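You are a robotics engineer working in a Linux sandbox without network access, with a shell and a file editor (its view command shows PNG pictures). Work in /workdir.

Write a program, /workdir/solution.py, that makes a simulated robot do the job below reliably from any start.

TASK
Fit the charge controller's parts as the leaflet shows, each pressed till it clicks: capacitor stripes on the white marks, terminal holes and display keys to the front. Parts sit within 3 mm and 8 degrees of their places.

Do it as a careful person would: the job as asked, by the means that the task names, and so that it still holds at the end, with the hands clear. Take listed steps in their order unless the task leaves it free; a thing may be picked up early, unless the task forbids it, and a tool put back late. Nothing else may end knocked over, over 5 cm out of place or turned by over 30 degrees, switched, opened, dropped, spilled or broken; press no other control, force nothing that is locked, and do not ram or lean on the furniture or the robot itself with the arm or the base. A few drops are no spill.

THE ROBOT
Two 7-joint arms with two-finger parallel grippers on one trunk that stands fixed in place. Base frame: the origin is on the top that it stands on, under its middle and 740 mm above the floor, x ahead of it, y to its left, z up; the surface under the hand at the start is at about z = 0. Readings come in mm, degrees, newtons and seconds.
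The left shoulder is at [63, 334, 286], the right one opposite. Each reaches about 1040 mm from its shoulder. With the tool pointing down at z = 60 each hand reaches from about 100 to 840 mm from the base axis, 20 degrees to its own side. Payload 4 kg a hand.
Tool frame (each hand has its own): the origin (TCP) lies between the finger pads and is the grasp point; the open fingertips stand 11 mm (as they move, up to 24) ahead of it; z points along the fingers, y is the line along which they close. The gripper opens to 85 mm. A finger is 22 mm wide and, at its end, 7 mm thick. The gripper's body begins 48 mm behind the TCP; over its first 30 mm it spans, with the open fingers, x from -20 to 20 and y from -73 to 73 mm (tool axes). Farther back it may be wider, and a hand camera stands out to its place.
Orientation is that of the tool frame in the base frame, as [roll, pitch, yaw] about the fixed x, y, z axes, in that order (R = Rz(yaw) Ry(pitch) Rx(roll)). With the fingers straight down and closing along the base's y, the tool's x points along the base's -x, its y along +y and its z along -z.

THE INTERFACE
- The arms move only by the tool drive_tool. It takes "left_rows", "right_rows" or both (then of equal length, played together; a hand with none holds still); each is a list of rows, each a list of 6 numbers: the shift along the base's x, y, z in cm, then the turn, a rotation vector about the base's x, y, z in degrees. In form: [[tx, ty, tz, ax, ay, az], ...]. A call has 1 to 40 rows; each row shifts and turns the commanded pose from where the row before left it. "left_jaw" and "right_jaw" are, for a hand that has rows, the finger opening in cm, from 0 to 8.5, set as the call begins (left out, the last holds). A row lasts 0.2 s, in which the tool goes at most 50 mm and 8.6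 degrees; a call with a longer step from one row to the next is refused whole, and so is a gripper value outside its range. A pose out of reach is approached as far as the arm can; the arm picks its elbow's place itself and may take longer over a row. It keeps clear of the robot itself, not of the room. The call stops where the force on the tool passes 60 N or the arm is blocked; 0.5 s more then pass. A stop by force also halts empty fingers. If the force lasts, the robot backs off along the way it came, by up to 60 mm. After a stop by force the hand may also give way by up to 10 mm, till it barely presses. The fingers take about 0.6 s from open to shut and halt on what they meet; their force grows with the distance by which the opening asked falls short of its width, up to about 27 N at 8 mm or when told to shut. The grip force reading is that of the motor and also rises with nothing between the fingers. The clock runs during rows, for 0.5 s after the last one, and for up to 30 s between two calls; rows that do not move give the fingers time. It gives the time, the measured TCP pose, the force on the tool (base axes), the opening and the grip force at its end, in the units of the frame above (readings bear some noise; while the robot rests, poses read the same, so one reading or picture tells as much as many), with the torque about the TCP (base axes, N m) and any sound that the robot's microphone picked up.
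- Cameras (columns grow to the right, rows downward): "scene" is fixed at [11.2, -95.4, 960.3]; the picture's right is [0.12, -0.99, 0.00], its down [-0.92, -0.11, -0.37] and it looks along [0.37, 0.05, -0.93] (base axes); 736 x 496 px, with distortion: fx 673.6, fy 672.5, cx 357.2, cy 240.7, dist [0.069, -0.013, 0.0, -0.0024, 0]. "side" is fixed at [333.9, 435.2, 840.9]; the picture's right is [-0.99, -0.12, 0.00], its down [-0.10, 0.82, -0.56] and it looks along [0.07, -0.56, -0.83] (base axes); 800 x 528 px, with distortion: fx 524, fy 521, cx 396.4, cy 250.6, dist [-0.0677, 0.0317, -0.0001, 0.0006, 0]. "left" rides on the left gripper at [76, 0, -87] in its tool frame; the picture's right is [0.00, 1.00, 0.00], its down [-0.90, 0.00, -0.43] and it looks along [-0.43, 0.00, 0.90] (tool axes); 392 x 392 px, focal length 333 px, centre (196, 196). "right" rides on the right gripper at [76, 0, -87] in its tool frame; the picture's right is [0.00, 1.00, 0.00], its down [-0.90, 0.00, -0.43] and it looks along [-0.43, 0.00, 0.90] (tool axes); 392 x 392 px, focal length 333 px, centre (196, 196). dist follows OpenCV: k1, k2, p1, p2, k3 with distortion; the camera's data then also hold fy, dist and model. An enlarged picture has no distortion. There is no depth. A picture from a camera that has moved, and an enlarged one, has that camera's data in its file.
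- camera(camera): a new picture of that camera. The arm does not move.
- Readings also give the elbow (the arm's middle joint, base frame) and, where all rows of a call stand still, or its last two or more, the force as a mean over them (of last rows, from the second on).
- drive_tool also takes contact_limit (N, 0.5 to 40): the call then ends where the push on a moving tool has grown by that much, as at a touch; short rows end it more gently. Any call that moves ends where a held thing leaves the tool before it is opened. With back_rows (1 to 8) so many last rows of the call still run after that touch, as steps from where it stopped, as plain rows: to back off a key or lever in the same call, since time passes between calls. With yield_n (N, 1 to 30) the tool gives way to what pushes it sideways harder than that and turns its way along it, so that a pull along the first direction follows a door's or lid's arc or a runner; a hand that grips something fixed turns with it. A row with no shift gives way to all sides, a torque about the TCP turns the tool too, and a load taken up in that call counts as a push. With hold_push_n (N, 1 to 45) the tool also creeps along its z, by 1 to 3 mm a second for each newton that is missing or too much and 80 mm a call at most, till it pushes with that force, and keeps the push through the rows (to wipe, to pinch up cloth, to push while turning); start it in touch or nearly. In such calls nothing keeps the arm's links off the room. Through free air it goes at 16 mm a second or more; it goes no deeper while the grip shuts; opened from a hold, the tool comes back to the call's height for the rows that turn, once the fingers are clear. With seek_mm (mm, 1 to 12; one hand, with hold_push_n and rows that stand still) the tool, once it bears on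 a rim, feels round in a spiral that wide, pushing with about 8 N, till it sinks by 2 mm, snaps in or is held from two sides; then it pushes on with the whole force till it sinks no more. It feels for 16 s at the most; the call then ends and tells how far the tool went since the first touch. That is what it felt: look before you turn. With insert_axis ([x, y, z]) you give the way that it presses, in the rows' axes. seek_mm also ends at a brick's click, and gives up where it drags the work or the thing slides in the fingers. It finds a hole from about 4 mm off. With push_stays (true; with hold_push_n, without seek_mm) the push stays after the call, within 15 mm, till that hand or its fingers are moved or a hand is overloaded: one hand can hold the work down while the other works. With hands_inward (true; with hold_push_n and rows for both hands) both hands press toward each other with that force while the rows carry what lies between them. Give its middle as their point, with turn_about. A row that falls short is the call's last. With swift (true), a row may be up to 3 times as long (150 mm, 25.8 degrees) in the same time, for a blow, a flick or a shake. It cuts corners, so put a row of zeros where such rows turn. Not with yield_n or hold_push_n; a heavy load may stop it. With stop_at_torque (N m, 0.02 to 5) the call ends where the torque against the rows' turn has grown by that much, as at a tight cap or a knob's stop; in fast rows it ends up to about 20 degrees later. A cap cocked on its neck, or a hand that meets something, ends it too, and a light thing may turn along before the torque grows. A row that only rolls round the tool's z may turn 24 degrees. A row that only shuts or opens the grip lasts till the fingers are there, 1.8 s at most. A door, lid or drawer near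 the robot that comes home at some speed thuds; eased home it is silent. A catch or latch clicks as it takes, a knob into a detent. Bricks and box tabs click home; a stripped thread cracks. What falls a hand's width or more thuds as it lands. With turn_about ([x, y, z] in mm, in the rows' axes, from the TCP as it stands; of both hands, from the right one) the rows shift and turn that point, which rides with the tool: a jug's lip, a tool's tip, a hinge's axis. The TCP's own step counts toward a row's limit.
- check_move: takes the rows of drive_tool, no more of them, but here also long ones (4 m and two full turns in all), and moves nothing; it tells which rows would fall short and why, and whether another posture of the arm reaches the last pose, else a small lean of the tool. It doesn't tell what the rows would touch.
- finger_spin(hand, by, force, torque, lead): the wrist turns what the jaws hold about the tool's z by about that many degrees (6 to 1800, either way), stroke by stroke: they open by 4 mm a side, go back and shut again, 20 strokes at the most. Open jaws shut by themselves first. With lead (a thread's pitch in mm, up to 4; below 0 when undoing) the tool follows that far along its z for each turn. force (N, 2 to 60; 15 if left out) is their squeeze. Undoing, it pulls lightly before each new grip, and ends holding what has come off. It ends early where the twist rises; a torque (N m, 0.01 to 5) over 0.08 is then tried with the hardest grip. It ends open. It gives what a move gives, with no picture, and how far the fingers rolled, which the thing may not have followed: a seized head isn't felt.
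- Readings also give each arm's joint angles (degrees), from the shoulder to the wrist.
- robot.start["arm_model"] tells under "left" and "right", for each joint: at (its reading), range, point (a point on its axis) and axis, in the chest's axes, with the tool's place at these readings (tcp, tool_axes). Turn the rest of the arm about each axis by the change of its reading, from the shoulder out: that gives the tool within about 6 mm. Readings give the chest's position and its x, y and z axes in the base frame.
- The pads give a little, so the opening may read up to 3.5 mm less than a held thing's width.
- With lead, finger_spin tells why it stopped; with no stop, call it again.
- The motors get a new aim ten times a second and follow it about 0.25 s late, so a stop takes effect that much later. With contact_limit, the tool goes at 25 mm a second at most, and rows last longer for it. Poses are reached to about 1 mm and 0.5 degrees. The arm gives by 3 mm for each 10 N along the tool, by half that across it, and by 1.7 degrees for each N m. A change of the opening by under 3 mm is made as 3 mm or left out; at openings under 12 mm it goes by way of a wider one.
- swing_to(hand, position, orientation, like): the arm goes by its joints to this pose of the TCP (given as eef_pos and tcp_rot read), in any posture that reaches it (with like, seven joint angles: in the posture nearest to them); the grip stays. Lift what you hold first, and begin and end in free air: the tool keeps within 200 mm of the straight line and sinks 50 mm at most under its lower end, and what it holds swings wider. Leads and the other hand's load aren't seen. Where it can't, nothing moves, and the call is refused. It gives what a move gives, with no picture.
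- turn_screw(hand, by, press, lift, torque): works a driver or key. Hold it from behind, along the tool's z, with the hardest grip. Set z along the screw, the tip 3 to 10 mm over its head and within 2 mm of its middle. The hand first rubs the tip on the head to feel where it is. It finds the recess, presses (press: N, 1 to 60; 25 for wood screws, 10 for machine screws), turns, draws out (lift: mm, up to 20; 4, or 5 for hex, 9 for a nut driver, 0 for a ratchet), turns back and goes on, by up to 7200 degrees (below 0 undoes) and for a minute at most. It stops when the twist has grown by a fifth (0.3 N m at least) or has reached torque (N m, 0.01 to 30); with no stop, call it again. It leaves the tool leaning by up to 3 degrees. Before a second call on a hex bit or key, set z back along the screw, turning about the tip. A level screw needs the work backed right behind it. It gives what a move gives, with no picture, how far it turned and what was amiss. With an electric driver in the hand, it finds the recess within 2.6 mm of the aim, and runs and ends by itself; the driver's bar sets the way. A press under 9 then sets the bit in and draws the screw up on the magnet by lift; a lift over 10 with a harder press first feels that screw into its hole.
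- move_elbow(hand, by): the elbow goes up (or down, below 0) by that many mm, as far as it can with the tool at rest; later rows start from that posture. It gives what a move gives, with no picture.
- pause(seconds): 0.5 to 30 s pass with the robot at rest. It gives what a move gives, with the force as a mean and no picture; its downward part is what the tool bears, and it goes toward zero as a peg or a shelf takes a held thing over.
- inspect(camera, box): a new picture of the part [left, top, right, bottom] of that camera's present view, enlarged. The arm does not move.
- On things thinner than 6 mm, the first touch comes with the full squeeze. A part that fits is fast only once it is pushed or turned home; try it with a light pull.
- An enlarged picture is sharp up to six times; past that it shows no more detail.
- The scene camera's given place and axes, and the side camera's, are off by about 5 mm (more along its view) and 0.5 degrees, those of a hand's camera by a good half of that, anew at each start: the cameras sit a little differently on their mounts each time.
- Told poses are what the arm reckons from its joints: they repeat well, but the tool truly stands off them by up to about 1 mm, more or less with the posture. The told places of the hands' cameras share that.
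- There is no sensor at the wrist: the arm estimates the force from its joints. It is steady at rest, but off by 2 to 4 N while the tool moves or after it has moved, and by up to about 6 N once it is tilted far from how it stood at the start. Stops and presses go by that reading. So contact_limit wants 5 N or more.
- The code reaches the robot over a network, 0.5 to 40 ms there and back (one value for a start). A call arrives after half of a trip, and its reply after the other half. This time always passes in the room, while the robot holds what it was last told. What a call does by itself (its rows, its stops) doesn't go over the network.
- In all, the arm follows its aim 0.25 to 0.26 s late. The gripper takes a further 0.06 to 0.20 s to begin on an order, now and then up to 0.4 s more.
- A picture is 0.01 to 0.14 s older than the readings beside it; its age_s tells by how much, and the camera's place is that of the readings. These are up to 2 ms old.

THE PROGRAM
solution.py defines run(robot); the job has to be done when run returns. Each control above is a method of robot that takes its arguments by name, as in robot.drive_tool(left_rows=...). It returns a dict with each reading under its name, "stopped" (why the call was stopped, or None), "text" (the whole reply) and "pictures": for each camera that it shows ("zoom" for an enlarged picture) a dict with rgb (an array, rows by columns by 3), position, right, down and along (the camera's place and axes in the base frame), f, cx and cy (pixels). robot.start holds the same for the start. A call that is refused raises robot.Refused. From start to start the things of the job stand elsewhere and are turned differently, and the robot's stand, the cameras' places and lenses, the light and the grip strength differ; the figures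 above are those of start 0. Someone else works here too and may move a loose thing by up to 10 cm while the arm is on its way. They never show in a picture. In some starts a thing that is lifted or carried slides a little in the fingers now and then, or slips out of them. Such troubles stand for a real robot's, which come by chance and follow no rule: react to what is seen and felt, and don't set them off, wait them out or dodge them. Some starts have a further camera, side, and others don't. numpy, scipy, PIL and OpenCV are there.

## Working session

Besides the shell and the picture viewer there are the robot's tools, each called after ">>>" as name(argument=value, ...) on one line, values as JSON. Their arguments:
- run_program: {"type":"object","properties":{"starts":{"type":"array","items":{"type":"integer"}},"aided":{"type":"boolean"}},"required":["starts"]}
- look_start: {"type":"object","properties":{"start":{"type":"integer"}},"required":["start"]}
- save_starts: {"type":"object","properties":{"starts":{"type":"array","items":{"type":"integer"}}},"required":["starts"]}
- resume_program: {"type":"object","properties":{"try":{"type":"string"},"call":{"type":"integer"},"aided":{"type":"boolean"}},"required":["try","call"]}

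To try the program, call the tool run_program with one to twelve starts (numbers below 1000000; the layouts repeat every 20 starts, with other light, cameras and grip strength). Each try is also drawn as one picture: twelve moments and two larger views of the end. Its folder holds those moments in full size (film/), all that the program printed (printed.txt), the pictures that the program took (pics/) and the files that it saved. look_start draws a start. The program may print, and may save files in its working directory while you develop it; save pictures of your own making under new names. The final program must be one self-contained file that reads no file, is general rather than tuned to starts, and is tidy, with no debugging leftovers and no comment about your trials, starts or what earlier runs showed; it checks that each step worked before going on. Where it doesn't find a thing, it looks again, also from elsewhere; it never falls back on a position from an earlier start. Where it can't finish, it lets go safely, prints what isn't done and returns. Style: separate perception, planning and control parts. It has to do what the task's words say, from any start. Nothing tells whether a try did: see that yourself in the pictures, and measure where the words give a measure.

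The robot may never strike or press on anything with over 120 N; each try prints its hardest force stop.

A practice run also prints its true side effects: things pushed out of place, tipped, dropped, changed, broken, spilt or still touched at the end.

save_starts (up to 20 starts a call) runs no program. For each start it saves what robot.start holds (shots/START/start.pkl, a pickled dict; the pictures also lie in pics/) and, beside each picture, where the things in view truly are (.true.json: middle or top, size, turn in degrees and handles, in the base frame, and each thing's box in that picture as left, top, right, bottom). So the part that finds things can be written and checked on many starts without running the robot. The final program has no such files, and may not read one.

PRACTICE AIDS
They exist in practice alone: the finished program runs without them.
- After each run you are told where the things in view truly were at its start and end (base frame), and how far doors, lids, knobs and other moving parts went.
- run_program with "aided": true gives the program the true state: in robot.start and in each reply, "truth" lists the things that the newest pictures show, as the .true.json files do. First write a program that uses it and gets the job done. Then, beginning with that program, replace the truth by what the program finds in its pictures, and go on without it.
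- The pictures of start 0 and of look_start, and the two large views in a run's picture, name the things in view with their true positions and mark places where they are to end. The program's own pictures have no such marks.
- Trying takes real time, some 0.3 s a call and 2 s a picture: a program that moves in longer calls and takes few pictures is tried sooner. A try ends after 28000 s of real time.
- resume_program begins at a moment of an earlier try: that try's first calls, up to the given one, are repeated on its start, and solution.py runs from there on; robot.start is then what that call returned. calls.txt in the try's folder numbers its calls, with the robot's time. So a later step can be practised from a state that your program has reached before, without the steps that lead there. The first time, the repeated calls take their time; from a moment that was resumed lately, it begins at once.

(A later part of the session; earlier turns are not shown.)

```bash
cd /workdir; wc -l src/*.py; cat src/00_head.py src/10_geometry.py src/20_models.py src/30_perception.py
```

```text
    17 src/00_head.py
   264 src/10_geometry.py
   207 src/20_models.py
    58 src/30_perception.py
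   140 src/31_edges.py
    64 src/32_search.py
    23 src/33_calib.py
    45 src/33_ground.py
   176 src/33_loose.py
   163 src/34_bench.py
    86 src/40_plan.py
   127 src/41_kin.py
   364 src/42_grasp.py
   186 src/50_arm.py
   313 src/60_job.py
  2233 total
"""Fits the parts of a charge controller onto its board, in the leaflet's order.

The file has five parts: geometry, the models of the things, perception,
planning and control. Lengths are in mm, angles in degrees, forces in N.
A pose is a 4 x 4 matrix that maps a thing's own frame into the base frame.
"""
from contextlib import suppress
from dataclasses import dataclass, replace
from functools import cached_property, lru_cache
from itertools import chain, product

import cv2
import numpy as np
from scipy.ndimage import gaussian_filter1d, uniform_filter1d
from scipy.optimize import least_squares
from scipy.spatial.transform import Rotation


# ==========================================================================
# Geometry
# ==========================================================================

UP = np.array([0.0, 0.0, 1.0])


def shift(x=0.0, y=0.0, z=0.0):
    pose = np.eye(4)
    pose[:3, 3] = x, y, z
    return pose


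def turn(x=0.0, y=0.0, z=0.0):
    """The pose that turns by the rotation vector (x, y, z)."""
    pose = np.eye(4)
    pose[:3, :3] = cv2.Rodrigues(np.radians([x, y, z], dtype=float))[0]
    return pose


def nudge(step):
    """The pose for six numbers: a shift and a rotation vector."""
    return shift(*step[:3]) @ turn(*step[3:])


def inverse(pose):
    back = np.eye(4)
    back[:3, :3] = pose[:3, :3].T
    back[:3, 3] = -pose[:3, :3].T @ pose[:3, 3]
    return back


def carry(pose, points):
    return np.asarray(points, float) @ pose[:3, :3].T + pose[:3, 3]


def rotation_vector(matrix):
    return Rotation.from_matrix(matrix[:3, :3]).as_rotvec(degrees=True)


def offset(start, end):
    """The six numbers that nudge `start` into `end`, in the axes of `start`."""
    between = inverse(start) @ end
    return np.r_[between[:3, 3], rotation_vector(between)]


def dot(a, b):
    return np.einsum("...i,...i->...", a, b)


def length(vectors):
    return np.sqrt(dot(vectors, vectors))


def unit(vectors):
    return vectors / np.maximum(length(vectors), 1e-9)[..., None]


def heading(pose):
    """The direction of the pose's x axis, seen from above."""
    return float(np.degrees(np.arctan2(pose[1, 0], pose[0, 0])))


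def lean(pose):
    """The angle between the pose's z axis and the vertical."""
    return float(np.degrees(np.arccos(np.clip(pose[2, 2], -1, 1))))


def wrapped(angle, period=360.0):
    return (angle + period / 2) % period - period / 2


def lattice(xs, ys, zs, spacing):
    axes = [np.linspace(low, high, int((high - low) / spacing) + 2) for low, high in (xs, ys, zs)]
    return np.array(np.meshgrid(*axes)).reshape(3, -1).T


@dataclass
class Solid:
    """A box, or a cylinder round its z axis. A very thin one is a print; a stroke is a print's outline alone."""
    pose: np.ndarray
    half: np.ndarray
    colour: tuple
    round: bool = False
    bevel: float = 0.0
    weight: float = 1.0
    stroke: bool = False

    def corners(self):
        """Points whose hull is the solid."""
        angles = np.radians(np.arange(0, 360, 22.5) if self.round else (45, 135, 225, 315))
        rim = np.c_[np.cos(angles), np.sin(angles)] * (1.0 if self.round else 2 ** 0.5)
        return carry(self.pose, [self.half * (x, y, z) for x, y in rim for z in (-1, 1)])


PRINT = 0.02


def box(middle, size, colour, bevel=0.0, weight=1.0, turned=(0, 0, 0)):
    return Solid(shift(*middle) @ turn(*turned), np.array(size) / 2, colour, False, bevel, weight)


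def block(x, y, bottom, top, width, depth, colour, bevel=0.0, weight=1.0):
    return box((x, y, (bottom + top) / 2), (width, depth, top - bottom), colour, bevel, weight)


def post(x, y, bottom, top, diameter, colour, bevel=0.0, weight=1.0):
    half = np.array([diameter, diameter, top - bottom]) / 2
    return Solid(shift(x, y, (bottom + top) / 2), half, colour, True, bevel, weight)


def patch(x, y, z, width, depth, colour, weight=1.0):
    return block(x, y, z, z + PRINT, width, depth, colour, 0.0, weight)


def spot(x, y, z, diameter, colour, weight=1.0):
    return post(x, y, z, z + PRINT, diameter, colour, 0.0, weight)


def stroke(solid):
    solid.stroke = True
    return solid


def beneath(solid):
    return replace(solid, pose=turn(x=180) @ solid.pose)


def edge_samples(solid, spacing):
    """Points on a solid's edges: rows of point, tangent and the two faces' normals."""
    core = np.maximum(solid.half - solid.bevel, 0.0)
    flat = solid.half[2] < PRINT
    ends = (1,) if flat else (1, -1)
    axes, rows = np.eye(3), []

    def along(half):
        count = max(int(round(2 * half / spacing)), 1)
        return ((np.arange(count) + 0.5) / count * 2 - 1)[:, None] * max(half - 0.3, 0.0)

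    if solid.round:
        count = int(max(2 * np.pi * solid.half[0] / spacing, min(6 * solid.half[0], 12)))
        angle = (np.arange(count) + 0.5) * 2 * np.pi / count
        radial = np.c_[np.cos(angle), np.sin(angle), np.zeros(count)]
        for end in ends:
            rows.append((radial * core[0] + end * core[2] * UP, np.cross(UP, radial), end * UP, radial))
        if solid.half[2] > 1:
            for sense in (1, -1):
                rows.append((along(core[2]) * UP, sense * UP, np.zeros(3), np.zeros(3)))
    else:
        for run, first, second in ((0, 2, 1), (1, 2, 0), (2, 0, 1)):
            if run == 2 and solid.half[2] < 1:
                continue
            for one in (ends if first == 2 else (1, -1)):
                for other in (1, -1):
                    corner = one * core[first] * axes[first] + other * core[second] * axes[second]
                    rows.append((corner + along(core[run]) * axes[run], axes[run],
                                 one * axes[first], other * axes[second]))
    samples = np.concatenate([np.stack(np.broadcast_arrays(*row), axis=1) for row in rows])
    samples = samples @ solid.pose[:3, :3].T
    samples[:, 0] += solid.pose[:3, 3]
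    return samples


class Shape:
    """A rigid thing made of solids."""

    def __init__(self, solids, spacing=1.0):
        self.solids = solids
        self.poses = np.array([s.pose for s in solids])
        self.halves = np.array([s.half for s in solids])
        self.rounds = np.array([s.round for s in solids])
        self.bevels = np.array([s.bevel for s in solids])
        self.strokes = np.array([s.stroke for s in solids])
        self.colours = np.array([s.colour for s in solids], float)
        self.hulls = [s.corners() for s in solids if s.half[2] > PRINT]
        self.corners = np.concatenate(self.hulls)
        self.centre = np.average(self.poses[:, :3, 3], axis=0, weights=self.halves.prod(axis=1))
        edged = [i for i, s in enumerate(solids) if s.weight > 0]
        samples = [edge_samples(solids[i], spacing) for i in edged]
        self.edges = np.concatenate(samples + [np.zeros((0, 4, 3))])
        self.owners = np.repeat(edged, [len(s) for s in samples]).astype(int)
        self.weights = np.array([s.weight for s in solids])[self.owners]

    def outline(self, eye):
        """The edges that face an eye, all in the shape's frame.

        Gives points, tangents, the samples' numbers, and which of them lie
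        between two faces in view.
        """
        point, tangent, first, second = np.moveaxis(self.edges, 1, 0)
        sight = unit(eye - point)
        across = unit(np.cross(tangent, sight))
        flank = ~first.any(axis=1)
        faces = (dot(first, sight) > 0.02).astype(int) + (dot(second, sight) > 0.02)
        flat = self.halves[self.owners, 2] < PRINT
        bevel = self.bevels[self.owners]
        outward = np.where(flat[:, None], second, first + second)
        away = across * np.where(flank | (dot(across, outward) > 0), 1, -1)[:, None]
        reach = np.where(flank, self.halves[self.owners, 0], bevel)
        bulge = np.where((faces == 2)[:, None], unit(first + second), away)
        seen = np.where(flat, dot(first, sight) > 0.15, flank | (faces > 0))
        index = np.flatnonzero(seen)
        crease = (faces == 2) & ~flat
        return (point + bulge * reach[:, None])[index], tangent[index], index, crease[index]


class Scene:
    """Shapes at their poses, to cast rays at."""

    def __init__(self, placed):
        filled = ~np.concatenate([shape.strokes for shape, _ in placed])
        self.poses = np.concatenate([pose @ shape.poses for shape, pose in placed])[filled]
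        self.halves, self.rounds, self.bevels, self.colours = (
            np.concatenate([getattr(shape, name) for shape, _ in placed])[filled]
            for name in ("halves", "rounds", "bevels", "colours"))
        self.things = np.repeat(np.arange(len(placed)), [len(shape.solids) for shape, _ in placed])[filled]

    def cast(self, eyes, rays, shrink=0.0):
        """For each ray: the distance to the first hit, the solid's number (or -1), the normal."""
        eyes = np.broadcast_to(eyes, rays.shape)
        middles = self.poses[:, :3, 3]
        ahead = rays @ middles.T - dot(eyes, rays)[:, None]
        apart = dot(middles, middles) - 2 * eyes @ middles.T + dot(eyes, eyes)[:, None]
        ray, solid = np.nonzero(apart - ahead ** 2 < dot(self.halves, self.halves) + 0.01)
        axes = self.poses[solid, :3, :3]
        origin = np.einsum("nij,ni->nj", axes, eyes[ray] - middles[solid])
        way = np.einsum("nij,ni->nj", axes, rays[ray])
        way[np.abs(way) < 1e-9] = 1e-9
        half = np.maximum(self.halves[solid] - shrink * self.bevels[solid, None], PRINT / 2)
        slack = half / np.abs(way)
        enter, leave = -origin / way - slack, -origin / way + slack
        curved = self.rounds[solid]
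        a, b = dot(way[curved, :2], way[curved, :2]), dot(origin[curved, :2], way[curved, :2])
        room = b ** 2 - a * (dot(origin[curved, :2], origin[curved, :2]) - half[curved, 0] ** 2)
        width = np.where(room > 0, np.sqrt(np.abs(room)), -1.0) / a
        enter[curved, :2], leave[curved, :2] = (-b / a - width)[:, None], (-b / a + width)[:, None]
        depth = enter.max(axis=1)
        hits = np.flatnonzero((depth < leave.min(axis=1)) & (depth > 0))
        hits = hits[np.argsort(-depth[hits])]
        face = enter[hits].argmax(axis=1)
        normal = -np.sign(way[hits]) * np.eye(3)[face]
        side = curved[hits] & (face < 2)
        normal[side] = unit((origin[hits] + depth[hits, None] * way[hits])[side] * (1, 1, 0))
        distance, number, normals = np.full(len(rays), np.inf), np.full(len(rays), -1), np.zeros(rays.shape)
        distance[ray[hits]], number[ray[hits]] = depth[hits], solid[hits]
        normals[ray[hits]] = np.einsum("nij,nj->ni", axes[hits], normal)
        return distance, number, normals

    def buries(self, shape, pose):
        """Whether the body of a shape at that pose would lie largely within these, or under the table."""
        body = shape.corners[shape.corners[:, 2] > -0.1]
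        points = carry(pose, lattice(*zip(*(0.6 * end + 0.4 * shape.centre for end in (body.min(0), body.max(0)))), 4))
        local = np.einsum("sij,psi->psj", self.poses[:, :3, :3], points[:, None] - self.poses[:, :3, 3])
        inside = (np.abs(local) < self.halves).all(axis=2) & ~(self.rounds & (length(local[..., :2]) > self.halves[:, 0]))
        return (inside.any(axis=1) | (points[:, 2] < -2)).mean() > 0.3

    def paint(self, eyes, rays):
        """The colour that each ray meets, roughly shaded, and the shape's number (or -1)."""
        _, number, normal = self.cast(eyes, rays, shrink=0.25)
        colour = self.colours[number] * (0.62 + 0.38 * normal[:, 2:])
        colour[number < 0] = TABLE
        return colour, np.where(number < 0, -1, self.things[number])


# ==========================================================================
# Models. The board's and the trays' frames have x to the right, y to the
# back and z up, with the origin in the top face. A part's frame has the same
# axes when it is fitted, with the origin under the middle of its body.
# ==========================================================================

TABLE, FOAM, STEEL = (32, 78, 75), (160, 160, 157), (150, 155, 150)
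LACQUER, WHITE, GOLD, BLACK = (48, 120, 80), (200, 202, 198), (175, 155, 80), (38, 38, 37)
RED, YELLOW, ORANGE = (180, 48, 42), (198, 166, 30), (202, 112, 42)
GREEN, GREY, BLUE, NAVY = (76, 152, 76), (124, 129, 129), (54, 92, 155), (45, 54, 98)
COPPER, SCREEN, SHADE = (170, 116, 42), (142, 161, 106), (85, 88, 88)

BOARD_HEIGHT = 30.0
TRAY_HEIGHT = 12.0


def board_solids():
    solids = [block(-1, 0, -4, -PRINT, 196, 120, LACQUER, weight=0.3)]
    for side in (1, -1):
        solids += [block(-1 + side * 97.5, 0, -30, 11, 7, 127, STEEL, 0.5, 0.0),
                   block(-1 + side * 107, 0, -30, -27, 40, 127, STEEL, 0.5, 0.0)]
    for x, y, width, depth in ((27, 40, 25.8, 19.8), (69, 40, 25.8, 19.8), (-71, 0, 30.7, 14.7),
                               (-29, 0, 30.7, 14.7), (13, 0, 27.7, 15.8), (65, 0, 45.7, 29.8)):
        solids.append(stroke(patch(x, y, 0, width, depth, WHITE)))
    solids.append(stroke(spot(60, -42, 0, 15.9, WHITE)))
    for x in (-77, -46, -15):
        solids.append(stroke(spot(x, 40, 0, 19.5, WHITE)))
        for angle in range(-45, 46, 15):
            middle = carry(shift(x, 40, 0.06) @ turn(z=angle), (-7.3, 0, 0))
            solids.append(box(middle, (10.6, 3.6, PRINT), WHITE, weight=0.0, turned=(0, 0, angle)))
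    holes = [(x + d, 40) for x in (-77, -46, -15) for d in (-5, 5)]
    holes += [(x + d, 0) for x in (-71, -29) for d in (-11, 5, 11)]
    holes += [(5, 0), (21, 0), (56.2, -42), (63.8, -42)]
    for x, y in holes:
        solids += [stroke(spot(x, y, 0.09, 4.25, GOLD)), spot(x, y, 0.09, 5.2, GOLD, 0.0), spot(x, y, 0.12, 3.15, BLACK, 0.0)]
    for x, colour in ((-79, GREEN), (-52, GREY), (-25, BLUE)):
        solids += [block(x, -42, 0, 10, 23, 13, colour, 0.5, 0.3),
                   patch(x, -42, 10, 17.2, 6.8, tuple(0.45 * np.array(colour)), 0.0)]
    for x, colour in ((7, RED), (35, YELLOW)):
        solids += [patch(x, -42, 0, 25.8, 20, colour), block(x, -42, 0, 10, 23, 9, BLACK, 0.5, 0.3)]
    solids.append(block(65, 0, 0, 8, 24, 5.8, BLACK, 0.4, 0.3))
    solids += [post(65 + x, y, 0, 8, 4, WHITE, 0.0, 0.3) for x in (-18, 18) for y in (-10.5, 10.5)]
    solids += [block(84, -42, 0, 7, 12, 12, STEEL, 0.3, 0.3), post(84, -42, 7, 19.5, 6, STEEL, 0.7, 0.0)]
    for x in (27, 69):
        solids += [block(x, 40, 0, 10, 10, 4.5, BLACK, 0.3, 0.3), block(x, 40, 10, 16, 10, 2.5, STEEL, 0.5, 0.0)]
    return solids


def pins(places, length=4.0):
    return [post(x, 0, -length, 0, 1.8, STEEL, 0.4, 0.8) for x in places]


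def fuse_solids(colour):
    blades = [block(x, 0, -6, 0, 5, 1.2, STEEL, 0.3, 0.3) for x in (-4.6, 4.6)]
    return [block(0, 0, 0, 13, 19, 5, colour, 0.5), patch(0, 0, 13, 6, 3.5, tuple(0.6 * np.array(colour)), 0.0)] + blades


def terminal_solids(colour):
    solids = [block(0, 0, 0, 13.6, 20, 13, colour, 0.6), block(0, 0, -7, 0, 16.6, 6.2, colour, 0.5, 0.3)]
    for x in (-5, 5):
        solids += [post(x, 1.2, 13.6, 14.0, 4.8, STEEL, 0.0, 0.3),
                   box((x, -6.5, 6), (6, 6, PRINT), BLACK, turned=(90, 0, 0))]
    return solids


def relay_solids():
    return [block(0, 0, 0, 22, 29, 12.7, ORANGE, 0.6), patch(-10.5, 0, 22, 5, 9, BLACK)] + pins((-11, 5, 11))


def capacitor_solids():
    solids = [post(0, 0, 0, 30, 18, NAVY, 1.0), spot(0, 0, 30, 13.8, WHITE)]
    for angle in (-24, 0, 24):
        middle = carry(turn(z=angle), (-7.75, 0, 15.1))
        solids.append(box(middle, (2.6, 3.7, 29.9), WHITE, 0.2, 1.0, (0, 0, angle)))
    return solids + pins((-5, 5))


def buzzer_solids():
    return [post(0, 0, 0, 10, 14, BLACK, 0.5), spot(0, 0, 10, 3, GOLD, 2.0)] + pins((-3.8, 3.8))


def knob_solids():
    return [post(0, 0, 0, 14.6, 16.6, STEEL, 0.8, 0.3), spot(0, 0, 15, 14.8, STEEL), beneath(spot(0, 0, 0, 7.5, SHADE))]


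def heat_sink_solids():
    fins = [block(3.8 * i, 0, 0, 26, 1.3, 18, BLACK) for i in range(-3, 4)]
    return fins + [block(0, 0, 0, 26, 16, 9, BLACK), block(0, 0, 0, 26, 23, 2, BLACK), beneath(patch(0, 0, 0, 10.8, 5.3, (2, 2, 2)))]


def choke_solids():
    solids = [block(0, 0, 0, 3, 26, 14, BLACK, 0.4)]
    for angle in range(0, 360, 20):
        ring = shift(z=16) @ turn(y=angle) @ shift(x=8.7)
        solids.append(Solid(ring, np.array([4.4, 4.4, 2.3]), COPPER, True, 0.0, 0.15))
    return solids + pins((-8, 8))


def display_solids():
    solids = [block(0, 0, 0, 1.6, 44, 28, BLUE), block(0, 3.5, 1.6, 9, 40, 19, BLACK, 0.4),
              patch(0, 3.5, 9, 36.4, 15.4, SCREEN), block(0, 0, -6, 0, 18, 1.5, BLACK, 0.0, 0.0)]
    return solids + [post(x, -10, 1.6, 5.5, 4.5, WHITE) for x in (-12, 0, 12)]


BOARD = Shape(board_solids(), spacing=1.5)


@dataclass(eq=False)
class Kind:
    """A kind of part.

    size: of its body, where fingers can grip it. lead: how far it travels into
    its seat. tips: the fingertips' height over the body's underside when it
    stands. period: the smallest turn after which it fits again. stiff: its seat
    grips it all the way in.
    """
    name: str
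    shape: Shape
    size: tuple
    lead: float
    tips: float
    period: float
    stiff: bool = False

    @property
    def round(self):
        return self.shape.solids[0].round

    @property
    def entered(self):
        """Lower than this over its seat, it is in and not on the rim."""
        return min(self.lead - 1.2, 4.5)

    @property
    def feet(self):
        """The length and the width of what stands out under its body."""
        corners = self.shape.corners[self.shape.corners[:, 2] < -1]
        return np.ptp(corners[:, :2], axis=0) if len(corners) else np.zeros(2)

    def middle(self, pose):
        return carry(pose, (0, 0, self.size[2] / 2))


RED_FUSE = Kind("red fuse", Shape(fuse_solids(RED), 0.7), (19, 5, 13), 6, 2.5, 180, stiff=True)
YELLOW_FUSE = Kind("yellow fuse", Shape(fuse_solids(YELLOW), 0.7), (19, 5, 13), 6, 2.5, 180, stiff=True)
BUZZER = Kind("buzzer", Shape(buzzer_solids(), 0.7), (14, 14, 10), 4, 2, 180)
DISPLAY = Kind("display module", Shape(display_solids()), (40, 19, 9), 6, 3.5, 360, stiff=True)
GREEN_BLOCK = Kind("green terminal block", Shape(terminal_solids(GREEN)), (20, 13, 14), 7, 3, 360)
GREY_BLOCK = Kind("grey terminal block", Shape(terminal_solids(GREY)), (20, 13, 14), 7, 3, 360)
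BLUE_BLOCK = Kind("blue terminal block", Shape(terminal_solids(BLUE)), (20, 13, 14), 7, 3, 360)
KNOB = Kind("menu knob", Shape(knob_solids(), 0.7), (17, 17, 15), 9, 3, 180)
RELAY = Kind("relay", Shape(relay_solids()), (29, 12.7, 22), 4, 5, 360)
CHOKE = Kind("ring choke", Shape(choke_solids()), (26, 9, 29), 4, 6, 180)
HEAT_SINK = Kind("heat sink", Shape(heat_sink_solids(), 1.5), (24, 18, 26), 16, 11, 180)
CAPACITOR = Kind("capacitor", Shape(capacitor_solids()), (18, 18, 30), 4, 10, 360)

# The leaflet's steps in their order: each part with its seat on the board.
LEAFLET = (
    (RED_FUSE, (6.8, -42, 10)), (YELLOW_FUSE, (35.7, -42, 10)),
    (BUZZER, (60, -42, 0)),
    (DISPLAY, (64.7, 0, 8)),
    (GREEN_BLOCK, (-79, -42, 10)), (GREY_BLOCK, (-52, -42, 10)), (BLUE_BLOCK, (-25, -42, 10)),
    (KNOB, (84, -42, 10.4)),
    (RELAY, (-71, 0, 0)), (RELAY, (-29, 0, 0)),
    (CHOKE, (13, 0, 0)),
    (HEAT_SINK, (27, 40, 0)), (HEAT_SINK, (69, 40, 0)),
    (CAPACITOR, (-77, 40, 0)), (CAPACITOR, (-46, 40, 0)), (CAPACITOR, (-15, 40, 0)),
)

# The kit's two trays: each part with its slot and the way it is packed.
PACKING = (
    ((CAPACITOR, -50, 55, 0), (CAPACITOR, 0, 55, 180),
     (RELAY, -50, 0, 0), (GREY_BLOCK, 0, 0, 0), (RELAY, 50, 0, 180),
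     (BLUE_BLOCK, -50, -55, 0), (YELLOW_FUSE, 0, -55, 0), (GREEN_BLOCK, 50, -55, 180)),
    ((CAPACITOR, -50, 55, 0), (HEAT_SINK, 0, 55, 0), (HEAT_SINK, 50, 55, 0),
     (CHOKE, -50, 0, 0), (DISPLAY, 50, 0, 0),
     (BUZZER, -50, -55, 0), (RED_FUSE, 0, -55, 0), (KNOB, 50, -55, 0)),
)


def tray_shape(packing):
    """A foam tray with a slot for each part's pins."""
    solids = [block(0, 0, -TRAY_HEIGHT, 0, 152, 156, FOAM, 0.3, 0.4)]
    solids += [patch(x, y, 0, *kind.feet * (1, 1.1) + (1.2, 0.6), BLACK) for kind, x, y, _ in packing if kind.feet.any()]
    return Shape(solids, spacing=1.5)


CAMERA_MOUNT = shift(76, 0, -87) @ turn(y=-25.45) @ turn(z=90)


def fingertip(opening):
    """How far the fingertips stand ahead of the TCP."""
    link = 57.15
    return 24.3 - link + np.sqrt(link ** 2 - (opening / 2 - 5.7) ** 2)


def gripper_shape(opening):
    """The fingers in the tool's frame."""
    tip, solids = fingertip(opening), []
    for side in (1, -1):
        solids += [block(0, side * (opening / 2 + 0.6), tip - 37.5, tip - 3, 22, 1.6, BLACK, weight=0.0),
                   block(0, side * (opening / 2 + 4.2), tip - 37.5, tip - 3, 22, 5.6, (100, 102, 102), weight=0.0),
                   block(0, side * (opening / 2 + 10.5), tip - 37.5, tip - 6, 18, 7, BLACK, weight=0.0),
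                   block(0, side * (opening / 2 + 21), -70, tip - 34, 39, 39, BLACK, weight=0.0)]
    return Shape(solids)


# ==========================================================================
# Perception
# ==========================================================================

class View:
    """A picture with its camera's pose and lens. The camera's told height is taken as too low by `datum`."""

    def __init__(self, picture, correction=np.eye(4), datum=0.0):
        self.rgb = np.asarray(picture["rgb"], np.float32)
        axes = np.array([picture["right"], picture["down"], picture["along"]], float).T
        self.told = shift(*picture["position"] + datum * UP)
        self.told[:3, :3] = Rotation.from_matrix(axes).as_matrix()
        self.pose = self.told @ correction
        self.focal = np.array([picture["f"], picture.get("fy", picture["f"])], float)
        self.centre = np.array([picture["cx"], picture["cy"]], float) - 0.5
        self.dist = np.array(picture.get("dist", np.zeros(5)), float)
        self.size = np.array(self.rgb.shape[1::-1])

    @property
    def eye(self):
        return self.pose[:3, 3]

    @property
    def tool(self):
        """For a hand's camera: the tool's pose as the picture was taken."""
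        return self.told @ inverse(CAMERA_MOUNT)

    def scale(self, pose):
        """Pixels to the mm at a pose."""
        return self.focal[0] / np.linalg.norm(pose[:3, 3] - self.eye)

    def project(self, points):
        local = (np.asarray(points, float) - self.eye) @ self.pose[:3, :3]
        flat = local[..., :2] / np.maximum(local[..., 2:], 1.0)
        if self.dist.any():
            k1, k2, p1, p2, k3 = self.dist
            x, y = np.moveaxis(flat, -1, 0)
            r2 = np.minimum(x * x + y * y, 1.0)
            gain = 1 + r2 * (k1 + r2 * (k2 + r2 * k3))
            flat = np.stack([x * gain + 2 * p1 * x * y + p2 * (r2 + 2 * x * x),
                             y * gain + p1 * (r2 + 2 * y * y) + 2 * p2 * x * y], axis=-1)
        return flat * self.focal + self.centre

    def rays(self, pixels):
        flat = (np.asarray(pixels, float) - self.centre) / self.focal
        if self.dist.any():
            flat = cv2.undistortPoints(flat.reshape(-1, 1, 2), np.eye(3), self.dist).reshape(flat.shape)
        return unit(np.concatenate([flat, np.ones_like(flat[..., :1])], axis=-1)) @ self.pose[:3, :3].T

    def inside(self, pixels, margin=0.0):
        return ((pixels >= margin) & (pixels <= self.size - 1 - margin)).all(axis=-1)

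    def sample(self, pixels):
        """The colours at a two-dimensional array of pixels."""
        return cv2.remap(self.rgb, pixels.astype(np.float32), None, cv2.INTER_LINEAR,
                         borderMode=cv2.BORDER_REPLICATE)
```

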